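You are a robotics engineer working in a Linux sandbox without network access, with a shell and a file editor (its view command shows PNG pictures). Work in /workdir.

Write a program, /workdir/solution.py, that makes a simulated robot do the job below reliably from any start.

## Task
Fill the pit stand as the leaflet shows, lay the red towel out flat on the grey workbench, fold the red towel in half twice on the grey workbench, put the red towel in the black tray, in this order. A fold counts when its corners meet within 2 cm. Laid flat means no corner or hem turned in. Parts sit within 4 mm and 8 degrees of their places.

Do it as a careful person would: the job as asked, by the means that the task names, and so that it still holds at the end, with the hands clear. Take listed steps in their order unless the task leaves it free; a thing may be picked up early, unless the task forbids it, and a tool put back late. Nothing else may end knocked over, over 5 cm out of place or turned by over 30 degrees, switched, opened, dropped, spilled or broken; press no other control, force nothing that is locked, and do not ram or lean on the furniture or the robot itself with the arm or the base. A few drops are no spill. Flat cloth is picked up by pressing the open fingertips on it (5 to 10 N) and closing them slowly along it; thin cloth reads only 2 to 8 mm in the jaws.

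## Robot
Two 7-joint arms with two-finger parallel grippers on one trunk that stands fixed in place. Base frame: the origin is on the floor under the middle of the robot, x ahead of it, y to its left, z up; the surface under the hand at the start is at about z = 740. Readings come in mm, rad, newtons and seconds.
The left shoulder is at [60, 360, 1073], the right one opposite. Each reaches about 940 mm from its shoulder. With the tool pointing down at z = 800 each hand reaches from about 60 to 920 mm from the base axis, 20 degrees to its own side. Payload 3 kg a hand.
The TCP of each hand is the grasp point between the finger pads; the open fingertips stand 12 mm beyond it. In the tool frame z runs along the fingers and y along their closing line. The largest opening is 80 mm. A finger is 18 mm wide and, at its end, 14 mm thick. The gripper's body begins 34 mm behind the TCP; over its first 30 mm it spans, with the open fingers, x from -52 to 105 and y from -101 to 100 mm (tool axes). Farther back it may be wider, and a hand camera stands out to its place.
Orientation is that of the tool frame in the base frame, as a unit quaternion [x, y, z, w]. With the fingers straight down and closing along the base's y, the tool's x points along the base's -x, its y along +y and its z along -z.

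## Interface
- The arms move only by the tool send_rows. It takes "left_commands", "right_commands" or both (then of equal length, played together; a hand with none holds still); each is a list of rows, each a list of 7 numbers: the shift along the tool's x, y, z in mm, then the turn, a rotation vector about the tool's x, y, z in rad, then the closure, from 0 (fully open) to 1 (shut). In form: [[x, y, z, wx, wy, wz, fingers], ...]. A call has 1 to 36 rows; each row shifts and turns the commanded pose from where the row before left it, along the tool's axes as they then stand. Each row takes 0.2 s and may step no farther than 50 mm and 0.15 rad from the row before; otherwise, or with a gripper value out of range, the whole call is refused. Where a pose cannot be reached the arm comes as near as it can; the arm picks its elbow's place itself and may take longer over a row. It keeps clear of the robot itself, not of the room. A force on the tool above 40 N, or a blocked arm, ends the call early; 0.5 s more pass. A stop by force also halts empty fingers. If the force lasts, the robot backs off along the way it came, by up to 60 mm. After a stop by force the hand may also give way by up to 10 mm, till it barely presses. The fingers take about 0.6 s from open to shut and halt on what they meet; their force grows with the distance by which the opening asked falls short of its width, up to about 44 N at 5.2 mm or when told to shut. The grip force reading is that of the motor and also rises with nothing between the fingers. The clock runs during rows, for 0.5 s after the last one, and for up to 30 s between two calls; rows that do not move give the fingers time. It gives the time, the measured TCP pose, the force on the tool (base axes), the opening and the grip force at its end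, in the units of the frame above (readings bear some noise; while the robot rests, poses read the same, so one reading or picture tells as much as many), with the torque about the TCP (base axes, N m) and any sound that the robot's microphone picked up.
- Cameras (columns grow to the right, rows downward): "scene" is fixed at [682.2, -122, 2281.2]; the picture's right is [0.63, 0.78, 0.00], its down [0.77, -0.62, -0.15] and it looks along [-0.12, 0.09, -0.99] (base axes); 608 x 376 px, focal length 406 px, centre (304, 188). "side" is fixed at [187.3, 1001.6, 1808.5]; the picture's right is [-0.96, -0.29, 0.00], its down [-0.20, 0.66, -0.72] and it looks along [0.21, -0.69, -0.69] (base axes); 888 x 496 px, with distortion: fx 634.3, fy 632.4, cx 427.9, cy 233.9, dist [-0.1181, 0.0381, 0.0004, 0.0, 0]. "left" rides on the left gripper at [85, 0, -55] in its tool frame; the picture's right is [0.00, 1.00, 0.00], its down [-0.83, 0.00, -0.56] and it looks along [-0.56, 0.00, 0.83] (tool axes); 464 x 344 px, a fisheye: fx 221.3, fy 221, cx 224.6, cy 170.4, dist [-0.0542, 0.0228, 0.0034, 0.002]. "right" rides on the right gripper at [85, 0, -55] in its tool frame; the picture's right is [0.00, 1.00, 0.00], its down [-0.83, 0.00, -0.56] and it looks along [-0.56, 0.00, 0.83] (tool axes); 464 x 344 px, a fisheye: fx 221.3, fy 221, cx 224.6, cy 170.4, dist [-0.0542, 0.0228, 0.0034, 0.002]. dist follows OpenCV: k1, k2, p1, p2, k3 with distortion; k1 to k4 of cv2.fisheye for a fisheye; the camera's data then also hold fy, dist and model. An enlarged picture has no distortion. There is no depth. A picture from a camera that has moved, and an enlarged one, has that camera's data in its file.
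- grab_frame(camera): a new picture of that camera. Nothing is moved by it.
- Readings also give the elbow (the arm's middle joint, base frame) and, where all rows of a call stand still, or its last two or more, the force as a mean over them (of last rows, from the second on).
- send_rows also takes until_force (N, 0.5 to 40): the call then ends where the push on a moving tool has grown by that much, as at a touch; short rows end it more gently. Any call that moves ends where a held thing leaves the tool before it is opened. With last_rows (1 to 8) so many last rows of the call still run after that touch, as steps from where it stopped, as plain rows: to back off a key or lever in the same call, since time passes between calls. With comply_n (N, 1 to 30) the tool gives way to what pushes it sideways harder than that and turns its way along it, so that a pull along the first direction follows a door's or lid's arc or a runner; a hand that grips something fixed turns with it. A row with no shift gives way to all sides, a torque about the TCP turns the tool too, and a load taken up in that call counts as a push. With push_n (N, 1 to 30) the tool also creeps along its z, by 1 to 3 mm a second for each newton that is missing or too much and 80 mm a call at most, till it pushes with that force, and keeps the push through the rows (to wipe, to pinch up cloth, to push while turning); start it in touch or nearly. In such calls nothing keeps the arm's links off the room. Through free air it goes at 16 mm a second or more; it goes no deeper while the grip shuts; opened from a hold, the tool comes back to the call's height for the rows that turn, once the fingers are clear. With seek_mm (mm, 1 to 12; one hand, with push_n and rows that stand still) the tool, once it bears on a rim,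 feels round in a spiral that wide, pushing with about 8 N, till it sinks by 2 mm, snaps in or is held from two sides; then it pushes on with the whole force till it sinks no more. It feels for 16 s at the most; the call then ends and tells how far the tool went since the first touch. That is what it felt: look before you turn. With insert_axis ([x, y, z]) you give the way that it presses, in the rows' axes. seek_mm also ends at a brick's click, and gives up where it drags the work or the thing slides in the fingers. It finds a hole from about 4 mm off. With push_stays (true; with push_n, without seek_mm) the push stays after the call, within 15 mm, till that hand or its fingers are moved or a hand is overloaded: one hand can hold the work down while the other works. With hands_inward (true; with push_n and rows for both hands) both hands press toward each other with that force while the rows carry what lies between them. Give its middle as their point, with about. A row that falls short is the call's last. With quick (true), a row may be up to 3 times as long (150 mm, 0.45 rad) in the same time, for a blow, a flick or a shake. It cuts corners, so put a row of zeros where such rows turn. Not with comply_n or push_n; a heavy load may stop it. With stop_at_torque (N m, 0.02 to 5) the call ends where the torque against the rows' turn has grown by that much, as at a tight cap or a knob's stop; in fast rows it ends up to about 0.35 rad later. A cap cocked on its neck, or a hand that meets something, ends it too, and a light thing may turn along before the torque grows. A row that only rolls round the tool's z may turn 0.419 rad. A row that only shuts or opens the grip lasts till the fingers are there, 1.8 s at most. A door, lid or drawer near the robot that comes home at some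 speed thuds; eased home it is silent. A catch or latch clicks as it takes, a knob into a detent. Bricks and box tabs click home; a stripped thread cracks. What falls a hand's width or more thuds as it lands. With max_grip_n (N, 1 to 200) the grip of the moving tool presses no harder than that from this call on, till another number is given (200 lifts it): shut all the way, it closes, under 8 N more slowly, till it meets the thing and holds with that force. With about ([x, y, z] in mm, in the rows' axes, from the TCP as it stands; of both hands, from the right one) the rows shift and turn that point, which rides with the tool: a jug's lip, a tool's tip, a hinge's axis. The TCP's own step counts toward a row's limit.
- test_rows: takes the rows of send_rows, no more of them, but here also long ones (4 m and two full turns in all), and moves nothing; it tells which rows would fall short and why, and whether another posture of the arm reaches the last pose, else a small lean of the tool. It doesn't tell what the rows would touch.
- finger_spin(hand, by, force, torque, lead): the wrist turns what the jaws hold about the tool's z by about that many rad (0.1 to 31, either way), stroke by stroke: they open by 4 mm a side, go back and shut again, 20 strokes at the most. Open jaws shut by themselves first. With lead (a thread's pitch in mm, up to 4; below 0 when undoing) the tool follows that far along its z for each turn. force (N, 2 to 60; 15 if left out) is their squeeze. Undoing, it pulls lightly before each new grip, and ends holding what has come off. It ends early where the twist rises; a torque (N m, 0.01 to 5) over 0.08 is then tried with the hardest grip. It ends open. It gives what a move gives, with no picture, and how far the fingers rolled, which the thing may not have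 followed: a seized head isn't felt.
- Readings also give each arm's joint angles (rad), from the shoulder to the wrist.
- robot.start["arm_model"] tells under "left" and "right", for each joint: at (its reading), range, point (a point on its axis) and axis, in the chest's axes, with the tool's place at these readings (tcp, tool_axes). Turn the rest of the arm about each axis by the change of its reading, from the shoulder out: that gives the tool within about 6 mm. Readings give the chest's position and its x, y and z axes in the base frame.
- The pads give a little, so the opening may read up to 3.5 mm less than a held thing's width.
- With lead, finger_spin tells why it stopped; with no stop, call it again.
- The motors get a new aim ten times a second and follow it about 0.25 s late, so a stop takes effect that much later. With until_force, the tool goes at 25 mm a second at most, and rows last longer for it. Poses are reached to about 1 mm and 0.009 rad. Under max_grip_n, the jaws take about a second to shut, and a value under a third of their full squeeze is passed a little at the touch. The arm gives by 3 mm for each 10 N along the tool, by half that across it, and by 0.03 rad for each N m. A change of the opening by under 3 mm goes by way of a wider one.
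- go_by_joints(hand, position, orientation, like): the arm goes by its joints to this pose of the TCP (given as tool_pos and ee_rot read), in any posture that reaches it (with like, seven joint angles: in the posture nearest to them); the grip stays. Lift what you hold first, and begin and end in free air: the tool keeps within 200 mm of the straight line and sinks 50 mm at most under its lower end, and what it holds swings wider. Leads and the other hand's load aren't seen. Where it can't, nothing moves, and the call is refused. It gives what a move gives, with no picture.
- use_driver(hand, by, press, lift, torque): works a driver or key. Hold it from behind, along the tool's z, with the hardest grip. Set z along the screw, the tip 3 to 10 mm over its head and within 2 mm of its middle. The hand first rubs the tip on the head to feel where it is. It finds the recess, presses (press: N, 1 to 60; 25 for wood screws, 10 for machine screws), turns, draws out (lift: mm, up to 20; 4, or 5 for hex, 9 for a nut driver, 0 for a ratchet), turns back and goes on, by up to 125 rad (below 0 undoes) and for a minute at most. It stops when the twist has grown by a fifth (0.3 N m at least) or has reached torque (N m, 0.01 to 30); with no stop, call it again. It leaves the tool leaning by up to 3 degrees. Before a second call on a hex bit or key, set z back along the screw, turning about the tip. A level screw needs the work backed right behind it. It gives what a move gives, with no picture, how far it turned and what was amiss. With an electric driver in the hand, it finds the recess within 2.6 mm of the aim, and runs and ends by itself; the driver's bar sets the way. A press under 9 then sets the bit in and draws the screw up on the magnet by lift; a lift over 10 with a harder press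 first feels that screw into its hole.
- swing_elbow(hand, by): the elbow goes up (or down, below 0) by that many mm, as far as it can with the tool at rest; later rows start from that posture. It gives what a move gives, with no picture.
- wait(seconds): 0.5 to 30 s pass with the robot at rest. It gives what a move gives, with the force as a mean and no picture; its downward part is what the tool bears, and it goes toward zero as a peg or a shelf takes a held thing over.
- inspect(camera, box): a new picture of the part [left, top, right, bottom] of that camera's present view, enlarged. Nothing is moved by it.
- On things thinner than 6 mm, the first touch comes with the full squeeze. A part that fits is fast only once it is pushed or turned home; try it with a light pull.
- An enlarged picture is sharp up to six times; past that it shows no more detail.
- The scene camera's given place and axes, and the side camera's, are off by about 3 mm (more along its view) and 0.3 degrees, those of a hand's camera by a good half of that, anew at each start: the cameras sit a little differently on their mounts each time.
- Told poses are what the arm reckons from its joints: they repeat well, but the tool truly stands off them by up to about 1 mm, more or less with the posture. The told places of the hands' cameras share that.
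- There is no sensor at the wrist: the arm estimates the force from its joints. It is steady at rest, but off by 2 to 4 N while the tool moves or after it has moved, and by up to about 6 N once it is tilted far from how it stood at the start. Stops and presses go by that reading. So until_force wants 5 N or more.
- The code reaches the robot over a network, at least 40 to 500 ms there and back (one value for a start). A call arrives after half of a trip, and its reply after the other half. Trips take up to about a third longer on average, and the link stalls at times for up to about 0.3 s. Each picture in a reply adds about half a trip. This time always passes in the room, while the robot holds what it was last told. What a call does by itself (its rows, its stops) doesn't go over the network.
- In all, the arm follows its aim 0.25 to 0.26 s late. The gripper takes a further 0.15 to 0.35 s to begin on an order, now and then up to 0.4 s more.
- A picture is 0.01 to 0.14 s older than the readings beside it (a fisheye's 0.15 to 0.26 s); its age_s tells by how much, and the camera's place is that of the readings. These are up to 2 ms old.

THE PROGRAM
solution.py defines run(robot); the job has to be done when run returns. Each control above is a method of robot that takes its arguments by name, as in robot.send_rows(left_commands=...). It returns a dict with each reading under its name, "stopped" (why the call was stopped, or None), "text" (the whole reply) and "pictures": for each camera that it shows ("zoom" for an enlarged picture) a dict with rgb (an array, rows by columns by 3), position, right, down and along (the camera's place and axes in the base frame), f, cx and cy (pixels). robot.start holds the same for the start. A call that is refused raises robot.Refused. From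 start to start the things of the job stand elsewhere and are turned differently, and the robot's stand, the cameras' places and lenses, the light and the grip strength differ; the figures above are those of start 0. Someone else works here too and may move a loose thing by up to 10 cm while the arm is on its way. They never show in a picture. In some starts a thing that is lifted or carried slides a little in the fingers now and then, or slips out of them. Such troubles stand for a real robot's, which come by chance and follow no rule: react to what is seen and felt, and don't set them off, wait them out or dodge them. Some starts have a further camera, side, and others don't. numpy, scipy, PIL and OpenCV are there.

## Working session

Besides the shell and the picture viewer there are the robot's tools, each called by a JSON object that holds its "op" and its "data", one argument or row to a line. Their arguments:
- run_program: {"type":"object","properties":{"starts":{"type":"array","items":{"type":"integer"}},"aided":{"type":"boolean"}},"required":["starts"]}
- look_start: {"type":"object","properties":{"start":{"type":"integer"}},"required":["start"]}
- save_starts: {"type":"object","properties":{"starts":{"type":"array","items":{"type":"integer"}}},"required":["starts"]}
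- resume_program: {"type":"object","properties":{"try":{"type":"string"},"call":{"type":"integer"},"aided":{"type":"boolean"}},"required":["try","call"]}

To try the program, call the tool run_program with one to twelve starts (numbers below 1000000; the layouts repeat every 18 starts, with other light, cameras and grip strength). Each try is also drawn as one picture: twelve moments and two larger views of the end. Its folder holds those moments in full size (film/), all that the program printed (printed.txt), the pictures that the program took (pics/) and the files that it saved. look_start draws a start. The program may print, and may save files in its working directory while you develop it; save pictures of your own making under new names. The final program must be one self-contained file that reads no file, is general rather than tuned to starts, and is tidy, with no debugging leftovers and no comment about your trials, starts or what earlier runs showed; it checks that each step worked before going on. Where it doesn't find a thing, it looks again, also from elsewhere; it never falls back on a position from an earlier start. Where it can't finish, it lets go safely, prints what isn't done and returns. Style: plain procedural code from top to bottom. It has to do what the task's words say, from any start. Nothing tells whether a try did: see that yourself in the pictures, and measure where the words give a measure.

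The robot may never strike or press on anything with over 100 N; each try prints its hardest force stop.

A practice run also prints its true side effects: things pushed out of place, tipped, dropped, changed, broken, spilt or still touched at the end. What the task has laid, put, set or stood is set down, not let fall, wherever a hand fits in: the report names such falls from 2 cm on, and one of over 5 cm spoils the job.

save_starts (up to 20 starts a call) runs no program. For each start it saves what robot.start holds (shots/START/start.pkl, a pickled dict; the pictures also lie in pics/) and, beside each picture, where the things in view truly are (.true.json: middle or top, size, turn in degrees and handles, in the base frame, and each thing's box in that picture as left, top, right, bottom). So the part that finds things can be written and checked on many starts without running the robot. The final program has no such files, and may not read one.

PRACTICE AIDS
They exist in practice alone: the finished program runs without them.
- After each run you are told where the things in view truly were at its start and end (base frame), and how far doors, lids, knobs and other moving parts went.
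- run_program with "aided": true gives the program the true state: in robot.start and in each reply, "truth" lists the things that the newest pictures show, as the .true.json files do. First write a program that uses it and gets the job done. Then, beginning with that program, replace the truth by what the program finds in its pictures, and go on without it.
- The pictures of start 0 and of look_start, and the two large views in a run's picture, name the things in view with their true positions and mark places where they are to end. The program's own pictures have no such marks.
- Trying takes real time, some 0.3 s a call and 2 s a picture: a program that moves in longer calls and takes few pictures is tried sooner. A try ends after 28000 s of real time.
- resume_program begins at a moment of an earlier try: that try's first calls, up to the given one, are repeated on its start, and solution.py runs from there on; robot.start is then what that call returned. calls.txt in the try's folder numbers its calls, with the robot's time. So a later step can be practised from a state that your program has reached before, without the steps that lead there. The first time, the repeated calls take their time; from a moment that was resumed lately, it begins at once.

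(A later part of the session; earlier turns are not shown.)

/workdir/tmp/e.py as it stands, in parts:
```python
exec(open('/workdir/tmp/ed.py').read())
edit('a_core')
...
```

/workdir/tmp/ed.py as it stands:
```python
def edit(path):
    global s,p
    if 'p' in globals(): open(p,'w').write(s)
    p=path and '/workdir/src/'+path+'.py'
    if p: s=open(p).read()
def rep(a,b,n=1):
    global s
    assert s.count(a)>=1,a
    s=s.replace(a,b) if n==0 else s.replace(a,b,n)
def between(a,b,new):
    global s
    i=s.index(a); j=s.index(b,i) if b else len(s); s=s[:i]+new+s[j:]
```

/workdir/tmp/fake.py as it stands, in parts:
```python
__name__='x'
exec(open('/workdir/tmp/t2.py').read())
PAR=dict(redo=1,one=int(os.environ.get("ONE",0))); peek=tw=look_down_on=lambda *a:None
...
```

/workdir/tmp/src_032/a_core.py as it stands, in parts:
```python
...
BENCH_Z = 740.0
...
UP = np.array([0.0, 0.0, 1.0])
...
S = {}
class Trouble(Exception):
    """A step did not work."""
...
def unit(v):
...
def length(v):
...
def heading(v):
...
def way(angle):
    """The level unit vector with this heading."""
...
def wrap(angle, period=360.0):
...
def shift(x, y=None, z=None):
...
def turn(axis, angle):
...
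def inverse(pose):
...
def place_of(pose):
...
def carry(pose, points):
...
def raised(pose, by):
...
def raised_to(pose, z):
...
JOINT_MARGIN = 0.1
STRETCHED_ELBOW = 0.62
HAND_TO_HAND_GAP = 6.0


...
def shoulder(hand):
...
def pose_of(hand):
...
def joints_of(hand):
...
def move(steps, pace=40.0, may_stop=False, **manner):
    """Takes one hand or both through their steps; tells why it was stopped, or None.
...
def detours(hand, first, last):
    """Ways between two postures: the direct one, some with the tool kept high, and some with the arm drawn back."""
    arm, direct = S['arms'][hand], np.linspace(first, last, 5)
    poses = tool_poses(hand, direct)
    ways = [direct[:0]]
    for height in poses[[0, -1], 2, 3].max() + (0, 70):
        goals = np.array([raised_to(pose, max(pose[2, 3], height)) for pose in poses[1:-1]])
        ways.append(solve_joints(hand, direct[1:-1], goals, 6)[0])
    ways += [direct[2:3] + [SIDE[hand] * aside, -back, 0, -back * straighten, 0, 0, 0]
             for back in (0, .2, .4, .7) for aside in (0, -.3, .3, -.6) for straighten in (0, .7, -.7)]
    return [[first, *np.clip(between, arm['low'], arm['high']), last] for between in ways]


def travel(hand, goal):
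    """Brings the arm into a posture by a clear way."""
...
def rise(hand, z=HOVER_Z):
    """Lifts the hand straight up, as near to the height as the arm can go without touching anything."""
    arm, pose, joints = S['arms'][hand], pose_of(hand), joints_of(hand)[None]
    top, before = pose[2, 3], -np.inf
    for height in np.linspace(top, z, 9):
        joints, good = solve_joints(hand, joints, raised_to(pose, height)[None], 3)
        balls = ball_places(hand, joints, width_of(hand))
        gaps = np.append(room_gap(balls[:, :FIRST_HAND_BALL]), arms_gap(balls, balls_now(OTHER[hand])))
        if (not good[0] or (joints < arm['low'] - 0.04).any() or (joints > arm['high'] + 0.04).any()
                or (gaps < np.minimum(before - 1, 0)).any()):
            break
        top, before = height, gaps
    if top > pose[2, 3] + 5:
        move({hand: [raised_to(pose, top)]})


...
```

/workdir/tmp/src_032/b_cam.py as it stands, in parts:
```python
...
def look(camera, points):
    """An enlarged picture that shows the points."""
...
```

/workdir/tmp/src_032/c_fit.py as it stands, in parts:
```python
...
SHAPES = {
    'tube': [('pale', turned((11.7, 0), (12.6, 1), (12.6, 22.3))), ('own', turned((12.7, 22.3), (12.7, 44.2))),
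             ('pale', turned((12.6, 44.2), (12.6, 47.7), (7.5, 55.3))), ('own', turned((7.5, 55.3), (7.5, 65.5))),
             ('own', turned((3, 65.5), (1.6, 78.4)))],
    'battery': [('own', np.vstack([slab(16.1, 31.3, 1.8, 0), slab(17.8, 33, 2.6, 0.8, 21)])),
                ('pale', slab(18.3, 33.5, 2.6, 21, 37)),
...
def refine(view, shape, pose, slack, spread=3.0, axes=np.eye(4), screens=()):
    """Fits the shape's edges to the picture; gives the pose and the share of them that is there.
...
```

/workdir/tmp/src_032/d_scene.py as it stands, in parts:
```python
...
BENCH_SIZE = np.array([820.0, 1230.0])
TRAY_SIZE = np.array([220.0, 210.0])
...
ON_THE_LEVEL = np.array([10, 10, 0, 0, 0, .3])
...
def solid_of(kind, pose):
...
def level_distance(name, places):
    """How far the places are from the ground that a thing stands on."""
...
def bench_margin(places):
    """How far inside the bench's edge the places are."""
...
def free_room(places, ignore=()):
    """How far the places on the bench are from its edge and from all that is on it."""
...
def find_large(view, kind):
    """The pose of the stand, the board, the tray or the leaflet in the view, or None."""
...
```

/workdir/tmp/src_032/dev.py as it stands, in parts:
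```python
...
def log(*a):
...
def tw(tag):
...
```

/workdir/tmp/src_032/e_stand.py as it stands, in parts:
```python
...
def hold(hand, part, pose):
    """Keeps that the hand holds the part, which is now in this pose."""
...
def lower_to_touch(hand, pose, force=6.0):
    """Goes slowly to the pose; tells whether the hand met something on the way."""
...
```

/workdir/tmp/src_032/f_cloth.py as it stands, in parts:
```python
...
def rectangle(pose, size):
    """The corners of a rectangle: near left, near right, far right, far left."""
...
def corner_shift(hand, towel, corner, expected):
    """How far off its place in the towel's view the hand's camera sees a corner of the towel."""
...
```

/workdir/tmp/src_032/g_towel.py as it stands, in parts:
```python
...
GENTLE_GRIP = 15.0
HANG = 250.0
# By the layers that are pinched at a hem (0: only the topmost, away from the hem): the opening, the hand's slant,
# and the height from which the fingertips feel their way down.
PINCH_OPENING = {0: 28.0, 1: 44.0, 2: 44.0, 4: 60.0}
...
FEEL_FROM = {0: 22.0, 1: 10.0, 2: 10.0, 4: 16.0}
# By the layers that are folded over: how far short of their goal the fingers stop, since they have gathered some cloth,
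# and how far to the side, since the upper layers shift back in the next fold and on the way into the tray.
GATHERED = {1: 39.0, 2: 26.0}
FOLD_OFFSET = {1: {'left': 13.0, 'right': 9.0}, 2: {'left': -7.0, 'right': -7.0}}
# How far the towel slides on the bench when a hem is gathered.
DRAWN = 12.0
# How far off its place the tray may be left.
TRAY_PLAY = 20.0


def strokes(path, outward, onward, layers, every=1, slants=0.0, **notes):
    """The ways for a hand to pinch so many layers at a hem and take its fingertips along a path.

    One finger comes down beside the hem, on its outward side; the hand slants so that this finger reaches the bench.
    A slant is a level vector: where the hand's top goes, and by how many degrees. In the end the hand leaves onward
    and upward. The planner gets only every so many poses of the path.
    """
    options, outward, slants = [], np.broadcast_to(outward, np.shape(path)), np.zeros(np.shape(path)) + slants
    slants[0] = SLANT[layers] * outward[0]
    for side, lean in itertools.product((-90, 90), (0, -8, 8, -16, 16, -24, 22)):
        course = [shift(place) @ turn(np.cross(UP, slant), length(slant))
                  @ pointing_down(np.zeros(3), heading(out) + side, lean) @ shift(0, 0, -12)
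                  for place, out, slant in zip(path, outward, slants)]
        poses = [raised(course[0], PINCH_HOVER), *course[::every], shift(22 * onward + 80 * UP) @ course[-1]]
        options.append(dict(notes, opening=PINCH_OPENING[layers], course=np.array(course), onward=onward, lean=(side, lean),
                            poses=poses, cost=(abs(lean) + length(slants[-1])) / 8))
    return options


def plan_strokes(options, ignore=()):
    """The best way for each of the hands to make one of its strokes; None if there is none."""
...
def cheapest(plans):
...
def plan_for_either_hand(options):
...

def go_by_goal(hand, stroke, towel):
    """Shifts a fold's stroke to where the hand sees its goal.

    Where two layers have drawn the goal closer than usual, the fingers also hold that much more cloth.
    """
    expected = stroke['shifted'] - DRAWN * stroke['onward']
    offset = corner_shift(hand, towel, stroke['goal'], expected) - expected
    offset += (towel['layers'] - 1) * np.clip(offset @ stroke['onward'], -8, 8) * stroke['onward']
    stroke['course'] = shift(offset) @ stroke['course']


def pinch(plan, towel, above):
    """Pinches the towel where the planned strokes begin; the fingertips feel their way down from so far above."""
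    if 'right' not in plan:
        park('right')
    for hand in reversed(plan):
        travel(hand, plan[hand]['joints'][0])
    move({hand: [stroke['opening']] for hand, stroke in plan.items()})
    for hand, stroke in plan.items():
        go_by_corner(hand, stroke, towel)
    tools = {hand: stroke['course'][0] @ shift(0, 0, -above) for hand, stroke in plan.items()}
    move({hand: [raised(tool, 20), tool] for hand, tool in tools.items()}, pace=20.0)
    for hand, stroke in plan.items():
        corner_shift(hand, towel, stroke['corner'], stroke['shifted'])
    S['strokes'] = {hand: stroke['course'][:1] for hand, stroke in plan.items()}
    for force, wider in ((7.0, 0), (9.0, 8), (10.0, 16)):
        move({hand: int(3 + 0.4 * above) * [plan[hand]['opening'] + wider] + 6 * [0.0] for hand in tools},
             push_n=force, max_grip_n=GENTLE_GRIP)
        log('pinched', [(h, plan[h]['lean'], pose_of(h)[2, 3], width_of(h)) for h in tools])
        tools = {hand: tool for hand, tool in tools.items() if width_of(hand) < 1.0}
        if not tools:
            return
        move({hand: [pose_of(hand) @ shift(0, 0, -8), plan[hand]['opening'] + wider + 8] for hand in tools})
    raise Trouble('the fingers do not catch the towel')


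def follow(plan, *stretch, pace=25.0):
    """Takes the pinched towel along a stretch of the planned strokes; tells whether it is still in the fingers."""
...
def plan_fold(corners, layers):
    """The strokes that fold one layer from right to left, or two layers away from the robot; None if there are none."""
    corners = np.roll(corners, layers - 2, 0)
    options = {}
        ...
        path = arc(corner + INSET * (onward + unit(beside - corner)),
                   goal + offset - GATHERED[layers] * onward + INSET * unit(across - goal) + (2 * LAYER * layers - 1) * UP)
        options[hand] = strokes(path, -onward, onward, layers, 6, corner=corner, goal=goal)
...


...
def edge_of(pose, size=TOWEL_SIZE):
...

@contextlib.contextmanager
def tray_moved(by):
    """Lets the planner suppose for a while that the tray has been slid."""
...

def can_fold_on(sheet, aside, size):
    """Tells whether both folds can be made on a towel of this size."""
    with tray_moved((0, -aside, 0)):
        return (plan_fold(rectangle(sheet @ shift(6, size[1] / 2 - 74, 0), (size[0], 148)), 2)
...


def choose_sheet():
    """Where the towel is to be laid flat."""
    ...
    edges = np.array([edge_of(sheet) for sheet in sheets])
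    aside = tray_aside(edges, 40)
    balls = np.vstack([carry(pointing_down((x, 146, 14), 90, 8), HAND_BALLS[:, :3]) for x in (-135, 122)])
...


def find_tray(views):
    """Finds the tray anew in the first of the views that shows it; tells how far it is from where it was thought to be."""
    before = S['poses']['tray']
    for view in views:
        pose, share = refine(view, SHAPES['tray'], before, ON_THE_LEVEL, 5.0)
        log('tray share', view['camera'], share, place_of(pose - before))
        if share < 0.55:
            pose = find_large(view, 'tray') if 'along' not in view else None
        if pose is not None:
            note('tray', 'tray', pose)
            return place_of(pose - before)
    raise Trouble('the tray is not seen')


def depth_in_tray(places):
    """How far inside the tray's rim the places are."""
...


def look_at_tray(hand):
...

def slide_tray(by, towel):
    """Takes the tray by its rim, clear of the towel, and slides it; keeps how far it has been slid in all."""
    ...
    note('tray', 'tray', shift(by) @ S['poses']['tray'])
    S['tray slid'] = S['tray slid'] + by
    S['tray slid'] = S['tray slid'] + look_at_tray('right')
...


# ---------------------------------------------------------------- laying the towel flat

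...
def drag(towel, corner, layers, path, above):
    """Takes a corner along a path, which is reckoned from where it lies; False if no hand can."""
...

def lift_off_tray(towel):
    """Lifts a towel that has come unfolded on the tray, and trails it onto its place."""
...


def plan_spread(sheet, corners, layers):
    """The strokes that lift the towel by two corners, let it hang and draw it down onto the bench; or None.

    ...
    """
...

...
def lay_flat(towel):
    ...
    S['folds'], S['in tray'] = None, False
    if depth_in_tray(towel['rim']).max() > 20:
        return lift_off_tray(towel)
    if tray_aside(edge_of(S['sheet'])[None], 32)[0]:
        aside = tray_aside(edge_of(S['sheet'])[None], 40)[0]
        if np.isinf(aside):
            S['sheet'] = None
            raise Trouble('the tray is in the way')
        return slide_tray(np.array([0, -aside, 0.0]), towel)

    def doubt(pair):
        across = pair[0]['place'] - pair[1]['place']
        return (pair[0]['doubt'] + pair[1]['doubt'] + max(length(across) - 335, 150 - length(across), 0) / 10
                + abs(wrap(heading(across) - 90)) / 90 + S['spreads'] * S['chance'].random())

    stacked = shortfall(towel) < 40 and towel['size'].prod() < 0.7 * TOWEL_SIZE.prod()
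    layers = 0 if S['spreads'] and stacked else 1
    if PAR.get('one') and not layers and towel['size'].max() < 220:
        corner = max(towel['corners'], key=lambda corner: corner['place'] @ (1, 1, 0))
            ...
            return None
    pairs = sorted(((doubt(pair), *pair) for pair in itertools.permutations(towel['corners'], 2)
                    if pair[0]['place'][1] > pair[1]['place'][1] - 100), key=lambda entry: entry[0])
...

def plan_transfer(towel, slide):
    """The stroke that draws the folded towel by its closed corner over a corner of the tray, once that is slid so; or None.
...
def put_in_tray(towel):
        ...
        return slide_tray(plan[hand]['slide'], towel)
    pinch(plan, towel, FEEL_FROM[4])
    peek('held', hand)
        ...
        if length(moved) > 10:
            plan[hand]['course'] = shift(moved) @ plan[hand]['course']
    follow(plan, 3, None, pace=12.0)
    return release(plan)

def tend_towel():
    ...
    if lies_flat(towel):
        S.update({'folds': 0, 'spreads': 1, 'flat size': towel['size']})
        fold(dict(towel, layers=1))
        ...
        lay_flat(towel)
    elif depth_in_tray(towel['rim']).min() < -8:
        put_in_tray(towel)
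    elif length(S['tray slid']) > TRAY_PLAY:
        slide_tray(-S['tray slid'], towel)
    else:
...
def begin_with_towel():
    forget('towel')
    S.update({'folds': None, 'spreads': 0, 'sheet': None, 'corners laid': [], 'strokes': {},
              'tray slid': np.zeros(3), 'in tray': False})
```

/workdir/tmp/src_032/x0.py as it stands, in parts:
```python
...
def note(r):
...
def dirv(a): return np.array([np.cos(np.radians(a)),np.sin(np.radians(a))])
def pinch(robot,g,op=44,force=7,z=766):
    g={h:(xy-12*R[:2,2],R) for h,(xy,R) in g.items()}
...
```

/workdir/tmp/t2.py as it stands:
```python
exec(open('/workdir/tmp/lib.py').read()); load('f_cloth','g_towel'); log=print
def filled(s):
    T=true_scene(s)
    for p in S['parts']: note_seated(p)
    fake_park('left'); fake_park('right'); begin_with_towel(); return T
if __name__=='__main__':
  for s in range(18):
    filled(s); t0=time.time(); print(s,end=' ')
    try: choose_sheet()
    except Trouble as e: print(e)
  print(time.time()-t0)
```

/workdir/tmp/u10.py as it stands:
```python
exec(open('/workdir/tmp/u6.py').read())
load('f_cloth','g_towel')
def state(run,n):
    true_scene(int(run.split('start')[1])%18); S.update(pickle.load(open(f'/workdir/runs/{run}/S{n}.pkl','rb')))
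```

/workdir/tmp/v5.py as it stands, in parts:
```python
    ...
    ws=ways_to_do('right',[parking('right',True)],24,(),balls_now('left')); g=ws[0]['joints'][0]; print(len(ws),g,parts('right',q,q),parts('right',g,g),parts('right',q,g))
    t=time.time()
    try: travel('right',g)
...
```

```bash
cd /workdir; export OMP_NUM_THREADS=1; cat > tmp/e1.py <<'E'
exec(open('/workdir/tmp/ed.py').read()); edit('g_towel')
between("# By the layers that are folded over","def strokes(",'''# By the layers that are folded over: how far short of their goal the fingers stop, since they have gathered some cloth,
# and how far to the side, since the upper layers shift back in the next fold and on the way into the tray.
GATHERED = {1: {'left': 38.0, 'right': 30.0}, 2: {'left': 26.0, 'right': 26.0}}
FOLD_OFFSET = {1: {'left': 11.0, 'right': 8.0}, 2: {'left': -7.0, 'right': -7.0}}
# Gathering a hem draws the towel over the bench. By the layers: how far it was drawn, and how far the stroke moves on.
DRAWN = 12.0
MAKE_UP = {1: ((-1, 8, 16), (31, 4, -4)), 2: ((-8, 4, 20, 32), (28, 16, -16, -28))}
# A slide of the tray is a shift along x and y and a turn about its middle. So far off its place the tray may be left.
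TRAY_PLAY = np.array([18.0, 18.0, 8.0])


''')
rep("GATHERED[layers] * onward","GATHERED[layers][hand] * onward")
between("def go_by_goal(","def pinch(",'''def go_by_goal(hand, stroke, towel):
    """Shifts a fold's stroke to where the hand sees its goal; that also tells how much cloth the fingers hold."""
    expected, onward = stroke['shifted'] - DRAWN * stroke['onward'], stroke['onward']
    offset = corner_shift(hand, towel, stroke['goal'], expected) - expected
    offset += (np.interp(DRAWN - offset @ onward, *MAKE_UP[towel['layers']]) - offset @ onward) * onward
    stroke['course'] = shift(offset) @ stroke['course']


''')
rep("""    if 'right' not in plan:
        park('right')
    for hand in reversed(plan):""","""    park('left')
    if 'right' not in plan:
        park('right')
    for hand in reversed(plan):""")
between("@contextlib.contextmanager","def can_fold_on",'''def slid_tray(slide):
    """The tray's pose when it is slid so from its own place."""
    x, y, angle = slide - S['tray slid']
    return shift(x, y, 0) @ S['poses']['tray'] @ turn(UP, angle)


@contextlib.contextmanager
def supposing_tray(slide):
    """Lets the planner suppose for a while that the tray is slid so."""
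    tray = S['poses']['tray']
    note('tray', 'tray', slid_tray(slide))
    yield
    note('tray', 'tray', tray)


def tray_aside(edges):
    """How far to the right of its place the tray has to be to clear each of the edges; infinite if the bench ends before."""
    tray = slid_tray(0)
    most = carry(inverse(S['poses']['bench']), solid_of('tray', tray))[:, 1].min() + BENCH_SIZE[1] / 2 - 10
    asides = np.arange(0, max(most, 1), 10)
    local = (edges + asides[:, None, None, None] * (0, 1, 0) - place_of(tray)) @ tray[:3, :3]
    enough = length(np.maximum(np.abs(local[..., :2]) - TRAY_SIZE / 2, 0)).min(-1) > 40
    return np.where(enough.any(0), asides[enough.argmax(0)], np.inf)


''')
rep("with tray_moved((0, -aside, 0)):","with supposing_tray((0, -aside, 0)):")
rep("tray_aside(edges, 40)","tray_aside(edges)")
between("def find_tray(views):","def depth_in_tray",'''def find_tray(views):
    """Finds the tray anew in the first of the views that shows it; gives the slide from where it was thought to be."""
    before = S['poses']['tray']
    for view in views:
        pose, share = refine(view, SHAPES['tray'], before, ON_THE_LEVEL, 5.0)
        log('tray share', view['camera'], share, place_of(pose - before))
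        if share < 0.55:
            pose = find_large(view, 'tray') if 'along' not in view else None
        if pose is not None:
            note('tray', 'tray', pose)
            return np.array([*place_of(pose - before)[:2], wrap(heading(pose[:3, 0]) - heading(before[:3, 0]), 90)])
    raise Trouble('the tray is not seen')


''')
between("def slide_tray(by, towel):","# ---------------------------------------------------------------- laying",'''def slide_tray(slide, towel):
    """Takes the tray by its rim, clear of the towel, and slides it till it is so far from its own place."""
    tray, options = S['poses']['tray'], []
    motions = [slid_tray(part) @ inverse(tray) for part in np.linspace(S['tray slid'], slide, 3)]
    for quarter, half in enumerate(np.tile(TRAY_SIZE / 2, 2)):
        side = tray @ turn(UP, 90 * quarter) @ shift(half + 3.5, 0, 18)
        sides = np.array([motion @ side for motion in motions])
        dislike = (3 * abs(side[:3, 1] @ unit(place_of(sides[-1] - side)))
                   + max(35 - length((towel['rim'] - place_of(side))[:, :2]).min(), 0) / 2)
        options += [dict(o, cost=o['cost'] + dislike, outward=side[:3, 0])
                    for o in strokes(place_of(sides), sides[:, :3, 0], np.zeros(3), 0)]
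    plan = plan_strokes({'right': options}, ['tray'])
    if not plan:
        raise Trouble('the tray cannot be slid')
    park('left')
    travel('right', plan['right']['joints'][0])
    move({'right': [26.0]})
    offset = look_at_tray('right')
    if length(offset) > 12 or length(joints_of('right') - plan['right']['joints'][0]) > 0.3:
        return
    begin = shift(*offset[:2], 0) @ plan['right']['course'][0]
    move({'right': [raised(begin, 20)]}, pace=20.0)
    if lower_to_touch('right', begin, 8.0) and pose_of('right')[2, 3] > begin[2, 3] + 6:
        raise Trouble('the hand met something at the rim of the tray')
    course = [motion @ shift(-5 * plan['right']['outward']) @ begin for motion in motions[1:]]
    for steps in ([8.0, 0.0, 0.0, 0.0], course, [18.0], [raised(course[-1], 80)]):
        move({'right': steps}, pace=12.0, may_stop=True, max_grip_n=200.0)
    note('tray', 'tray', slid_tray(slide))
    S['tray slid'] = np.array(slide, float)
    S['tray slid'] += look_at_tray('right')
    log('tray slid', S['tray slid'], 'asked', np.array(slide))


''')
between("def lift_off_tray(towel):","def plan_spread",'''def shake_out(towel):
    """Lifts a folded or bunched towel high by one layer of a corner and trails it onto its place; False if no hand can."""
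    def doubt(corner):
        return corner['doubt'] / 2 - corner['place'] @ way(45) / 60 + (S['shakes'] + S['troubles']) * S['chance'].random()

    for corner, side in itertools.product(sorted(towel['corners'], key=doubt), (1, -1)):
        top, end = carry(S['sheet'], [(190, -110 * side, 400), (-100, 110 * side, 10)]) - corner['place']
        if drag(towel, corner, 0, [250 * UP, top, end], 45.0 if depth_in_tray(corner['place']) > -60 else FEEL_FROM[0]):
            S['shakes'] += 1
            return True
    return False


''')
between("    if depth_in_tray(towel['rim']).max() > 20:","    def doubt(pair):",'''    if depth_in_tray(towel['rim']).max() > 20:
        if not shake_out(towel):
            raise Trouble('no hand can take the towel off the tray')
        return None
    if level_distance('tray', edge_of(S['sheet'])).min() < 22:
        aside = tray_aside(edge_of(S['sheet'])[None])[0]
        if np.isinf(aside):
            S['sheet'] = None
            raise Trouble('the tray is in the way')
        return slide_tray((0, -aside, 0), towel)
    if S['spreads'] and towel['size'].max() < 230 and shake_out(towel):
        return None

''')
between("    if PAR.get('one')","    pairs = sorted(","")
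between("def plan_transfer(towel, slide):","    pinch(plan, towel, FEEL_FROM[4])",'''def closed_corner(towel):
    return towel['rim'][np.argmax(towel['rim'] @ towel['pose'][:3, :3] @ way(-135))]


def diagonal(tray, place):
    """The tray's pose on the bench, with x along the diagonal that leads away from the place."""
    return min((raised_to(tray, BENCH_Z) @ turn(UP, 45 + 90 * quarter) for quarter in range(4)),
               key=lambda pose: carry(inverse(pose), place)[0])


def plan_transfer(towel, slide):
    """The stroke that draws the folded towel by its closed corner over a corner of the tray, slid so; or None.

    The open corners trail on the bench and over the rim, which keeps them together as long as the way is straight.
    """
    apex = closed_corner(towel)
    tray = diagonal(slid_tray(slide), apex)
    onward, outward = tray[:3, 0], unit(apex - towel['rim'].mean(0))
    begin = apex - 22 * outward + 6 * UP
    path = [begin, begin + 28 * UP, *carry(tray, [(x, 0, z) for x, z in PAR['path']])]
    cost = (max(385 - length((path[-1] - shoulder('right'))[:2]), 0) / 12 + abs(wrap(heading(onward) - heading(outward))) / 12
            + max(length(carry(inverse(tray), apex)[:2] + (RUN_UP, 0)) - 20, 0) + 3 * (slide is not S['tray slid']))
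    with supposing_tray(slide):
        return plan_for_either_hand([dict(option, cost=option['cost'] + cost) for slant in (0, 15) for option in strokes(
            path, 2 * [outward] + 5 * [onward], onward, 4, slants=-slant * onward, corner=apex, slide=slide)])


def slides_in_line(apex):
    """The slides after which the tray stands free, with its diagonal pointing at the towel's closed corner."""
    home = slid_tray(0)
    for bearing in range(-145, -80, 10):
        slide = np.array([*(apex + RUN_UP * way(bearing) - place_of(home))[:2], wrap(bearing + 127 - heading(home[:3, 0]), 90) + 8])
        edge = edge_of(slid_tray(slide), TRAY_SIZE)
        if free_room(np.maximum(edge, (apex[0] - 150, -np.inf, 0)), ['tray']).min() > 8 and bench_margin(edge).min() > -40:
            yield slide


def put_in_tray(towel):
    """Draws the folded towel into the tray, or first slides the tray into line."""
    plan = cheapest(plan_transfer(towel, slide) for slide in [S['tray slid'], *slides_in_line(closed_corner(towel))])
    if not plan:
        return lay_flat(towel)
    hand, = plan
    log('transfer', hand, plan[hand]['lean'], plan[hand]['cost'], plan[hand]['slide'], heading(plan[hand]['onward']), PAR['path'][1])
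    if plan[hand]['slide'] is not S['tray slid']:
        return slide_tray(plan[hand]['slide'], towel)
''')
rep("plan[hand]['course'] = shift(moved) @","plan[hand]['course'] = shift(*moved[:2], 0) @")
rep("""    follow(plan, 3, None, pace=12.0)
""","""    for k in range(3, 7):
        follow(plan, k, k + 1, pace=12.0); look('scene', solid_of('tray', shift(-100 * plan[hand]['onward']) @ S['poses']['tray'])); tw('st%d' % k)
""")
rep("HANG = 250.0\n","HANG = 250.0\nRUN_UP = 225.0\n")
rep("""    elif length(S['tray slid']) > TRAY_PLAY:
        slide_tray(-S['tray slid'], towel)""","""    elif (np.abs(S['tray slid']) > TRAY_PLAY).any():
        slide_tray((0, 0, 0), towel)""")
rep("""    elif depth_in_tray(towel['rim']).min() < -8:
        put_in_tray(towel)""","""    elif depth_in_tray(towel['rim']).max() < 0:
        put_in_tray(towel)
    elif depth_in_tray(towel['rim']).min() < -8:
        lay_flat(towel)""")
rep("'spreads': 0, 'sheet'","'spreads': 0, 'shakes': 0, 'sheet'")
rep("S.update({'folds': 0, 'spreads': 1,","S.update({'folds': 0, 'spreads': 1, 'shakes': 0,")
edit('a_core')
rep("""    return [[first, *np.clip(between""","""    ways += [direct[1::2] + S['chance'].normal((0, -.3, 0, -.2, 0, 0, 0), 0.3, (2, 7)) for _ in range(40 * S['troubles'])]
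    return [[first, *np.clip(between""")
rep('''"""Ways between two postures: the direct one, some with the tool kept high, and some with the arm drawn back."""''','''"""Ways between two postures: direct, with the tool kept high, with the arm drawn back and, after troubles, by chance."""''')
rep("""                or (gaps < np.minimum(before - 1, 0)).any()):""","""                or joints[0, 3] > max(FOLDED_ELBOW, joints_of(hand)[3] + 0.01) or (gaps < np.minimum(before - 1, 0)).any()):""")
rep("STRETCHED_ELBOW = 0.62\n","STRETCHED_ELBOW = 0.62\nFOLDED_ELBOW = 2.88\n")
edit(None)
E
python3 tmp/e1.py; sed -i "s/^    t=time.time()/    t=time.time(); S['troubles']=1; print(S['arms']['right']['high'])/" tmp/v5.py; python3 tmp/v5.py; cat > tmp/t8.py <<'E'
__name__='x'
exec(open('/workdir/tmp/t2.py').read())
PAR={'path':((-175, 55), (-110, 62), (0, 50), (56,38), (68,24))}
class Stop(Exception): pass
def fake_towel(pose,size,layers):
    c=rectangle(pose,size); rim=np.vstack([np.linspace(a,b,150) for a,b in zip(c,np.roll(c,-1,0))])
    return {'rim':rim,'pose':pose,'size':np.array(size),'layers':layers,'corners':[{'place':c[i],'hems':unit([c[i-3]-c[i],c[i-1]-c[i]]),'doubt':0} for i in range(4)]}
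def pinch(plan,*a): raise Stop(''.join('%s%s %.0f'%(h[0],w['lean'],w['cost']) for h,w in plan.items()))
def lay_flat(t): raise Stop('NONE')
def park(*a): raise Stop('ok')
_st=slide_tray
def can_slide(to,t):
    try: _st(to,t)
    except (Stop,Trouble) as e: out.append(e)
    note('tray','tray',slid_tray(to)); S['tray slid']=np.array(to,float)
def slide_tray(to,t): can_slide(to,t); put_in_tray(t)
for s in eval(sys.argv[1]):
    filled(s); out=[]; log=lambda *a: a[0]=='transfer' and out.append('%s %.0f'%(a[4].round(),a[5]))
    S['sheet']=sheet=choose_sheet(); aside=tray_aside(edge_of(sheet)[None])[0]; T=fake_towel(sheet@shift(68,76,0),(152,160),4); can_slide((0,-aside,0),T)
    out.append('%.0f'%level_distance('tray', edge_of(S['sheet'])).min())
    try: put_in_tray(T)
    except Stop as e: out.append(e)
    out.append(place_of(S['poses']['tray'])[:2].round()); can_slide((0,0,0),T)
    try: out.append(shake_out(T))
    except Stop as e: out.append(e)
    print(s,*out)
E
(timeout 500 python3 -u tmp/t8.py 'range(0,9)' > tmp/o1 2>&1 &  timeout 500 python3 -u tmp/t8.py 'range(9,18)' > tmp/o2 2>&1; wait); cat tmp/o1 tmp/o2 | cut -c1-200
```

```text
7 [ 1.37 -0.48  0.    2.8   0.    0.82 -0.  ] {} {} {'sag': -33}
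[2.76 1.63 2.76 2.94 2.76 3.02 1.98]
OK 6 {}
1.9022114276885986
2 [ 0.17 -1.17  1.17  2.71  1.04  1.37 -0.79] {'bench': 2} {} {'bench': -9}
[2.76 1.63 2.76 2.94 2.76 3.02 1.98]
OK 6 {'bench': 2}
1.8320395946502686
0 ok 44 [26.  1. 29.] -105 ok [26.  1. 29.] -105 r(-90, 0) 5 [ 464. -351.] ok r(-90, 0) 1
1 ok 40 [-9. 84. 25.] -105 ok [-9. 84. 25.] -105 r(-90, 0) 5 [ 484. -351.] ok r(-90, 0) 1
2 ok 46 [ 5. 62. 29.] -105 ok [ 5. 62. 29.] -105 r(-90, 0) 5 [ 494. -271.] ok r(-90, 0) 1
3 ok 40 [ 88. -15. -34.] -85 ok [ 88. -15. -34.] -85 r(-90, 0) 7 [ 481. -297.] ok r(90, 0) 1
4 ok 40 [29. 26. 31.] -105 ok [29. 26. 31.] -105 r(-90, 0) 5 [ 464. -351.] ok r(-90, 0) 1
5 ok 48 [ 85. -47.  40.] -85 ok [ 85. -47.  40.] -85 r(-90, 0) 6 [ 482. -318.] ok r(90, 0) 1
6 ok 40 [70. -0. 42.] -95 ok [70. -0. 42.] -95 r(-90, 0) 6 [ 452. -278.] ok r(90, 0) 1
7 ok 50 [ 26. -92.  33.] -105 ok [ 26. -92.  33.] -105 r(-90, 0) 5 [ 464. -341.] ok r(-90, 0) 1
8 ok 46 [-21. -71.  25.] -105 ok [-21. -71.  25.] -105 r(-90, 0) 5 [ 494. -271.] ok r(90, 0) 1
9 ok 46 [ 57. -61.  37.] -95 ok [ 57. -61.  37.] -95 r(-90, 0) 6 [ 452. -328.] ok r(90, 0) 1
10 ok 44 [ 69. -12.  34.] -95 ok [ 69. -12.  34.] -95 r(-90, 0) 5 [ 463. -289.] ok r(-90, 0) 1
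11 ok 48 [18. 49. 35.] -105 ok [18. 49. 35.] -105 r(-90, 0) 5 [ 464. -311.] ok r(-90, 0) 1
12 ok 40 [ -6. -55.  24.] -105 ok [ -6. -55.  24.] -105 r(-90, 0) 5 [ 494. -301.] ok r(90, 0) 1
13 ok 43 [53. 41. 40.] -95 ok [53. 41. 40.] -95 r(-90, 0) 6 [ 442. -348.] ok r(90, 0) 1
14 ok 43 [65.  6. 47.] -85 ok [65.  6. 47.] -85 r(-90, 0) 6 [ 462. -278.] ok r(90, 0) 1
15 ok 44 [  50. -107.   43.] -95 ok [  50. -107.   43.] -95 r(-90, 0) 5 [ 463. -439.] ok r(-90, 0) 2
16 ok 50 [46. 28. 40.] -95 ok [46. 28. 40.] -95 r(-90, 0) 5 [ 482. -328.] ok r(90, 0) 1
17 ok 41 [ 67. -32.  42.] -95 ok [ 67. -32.  42.] -95 r(-90, 0) 5 [ 453. -399.] ok r(-90, 0) 2
```

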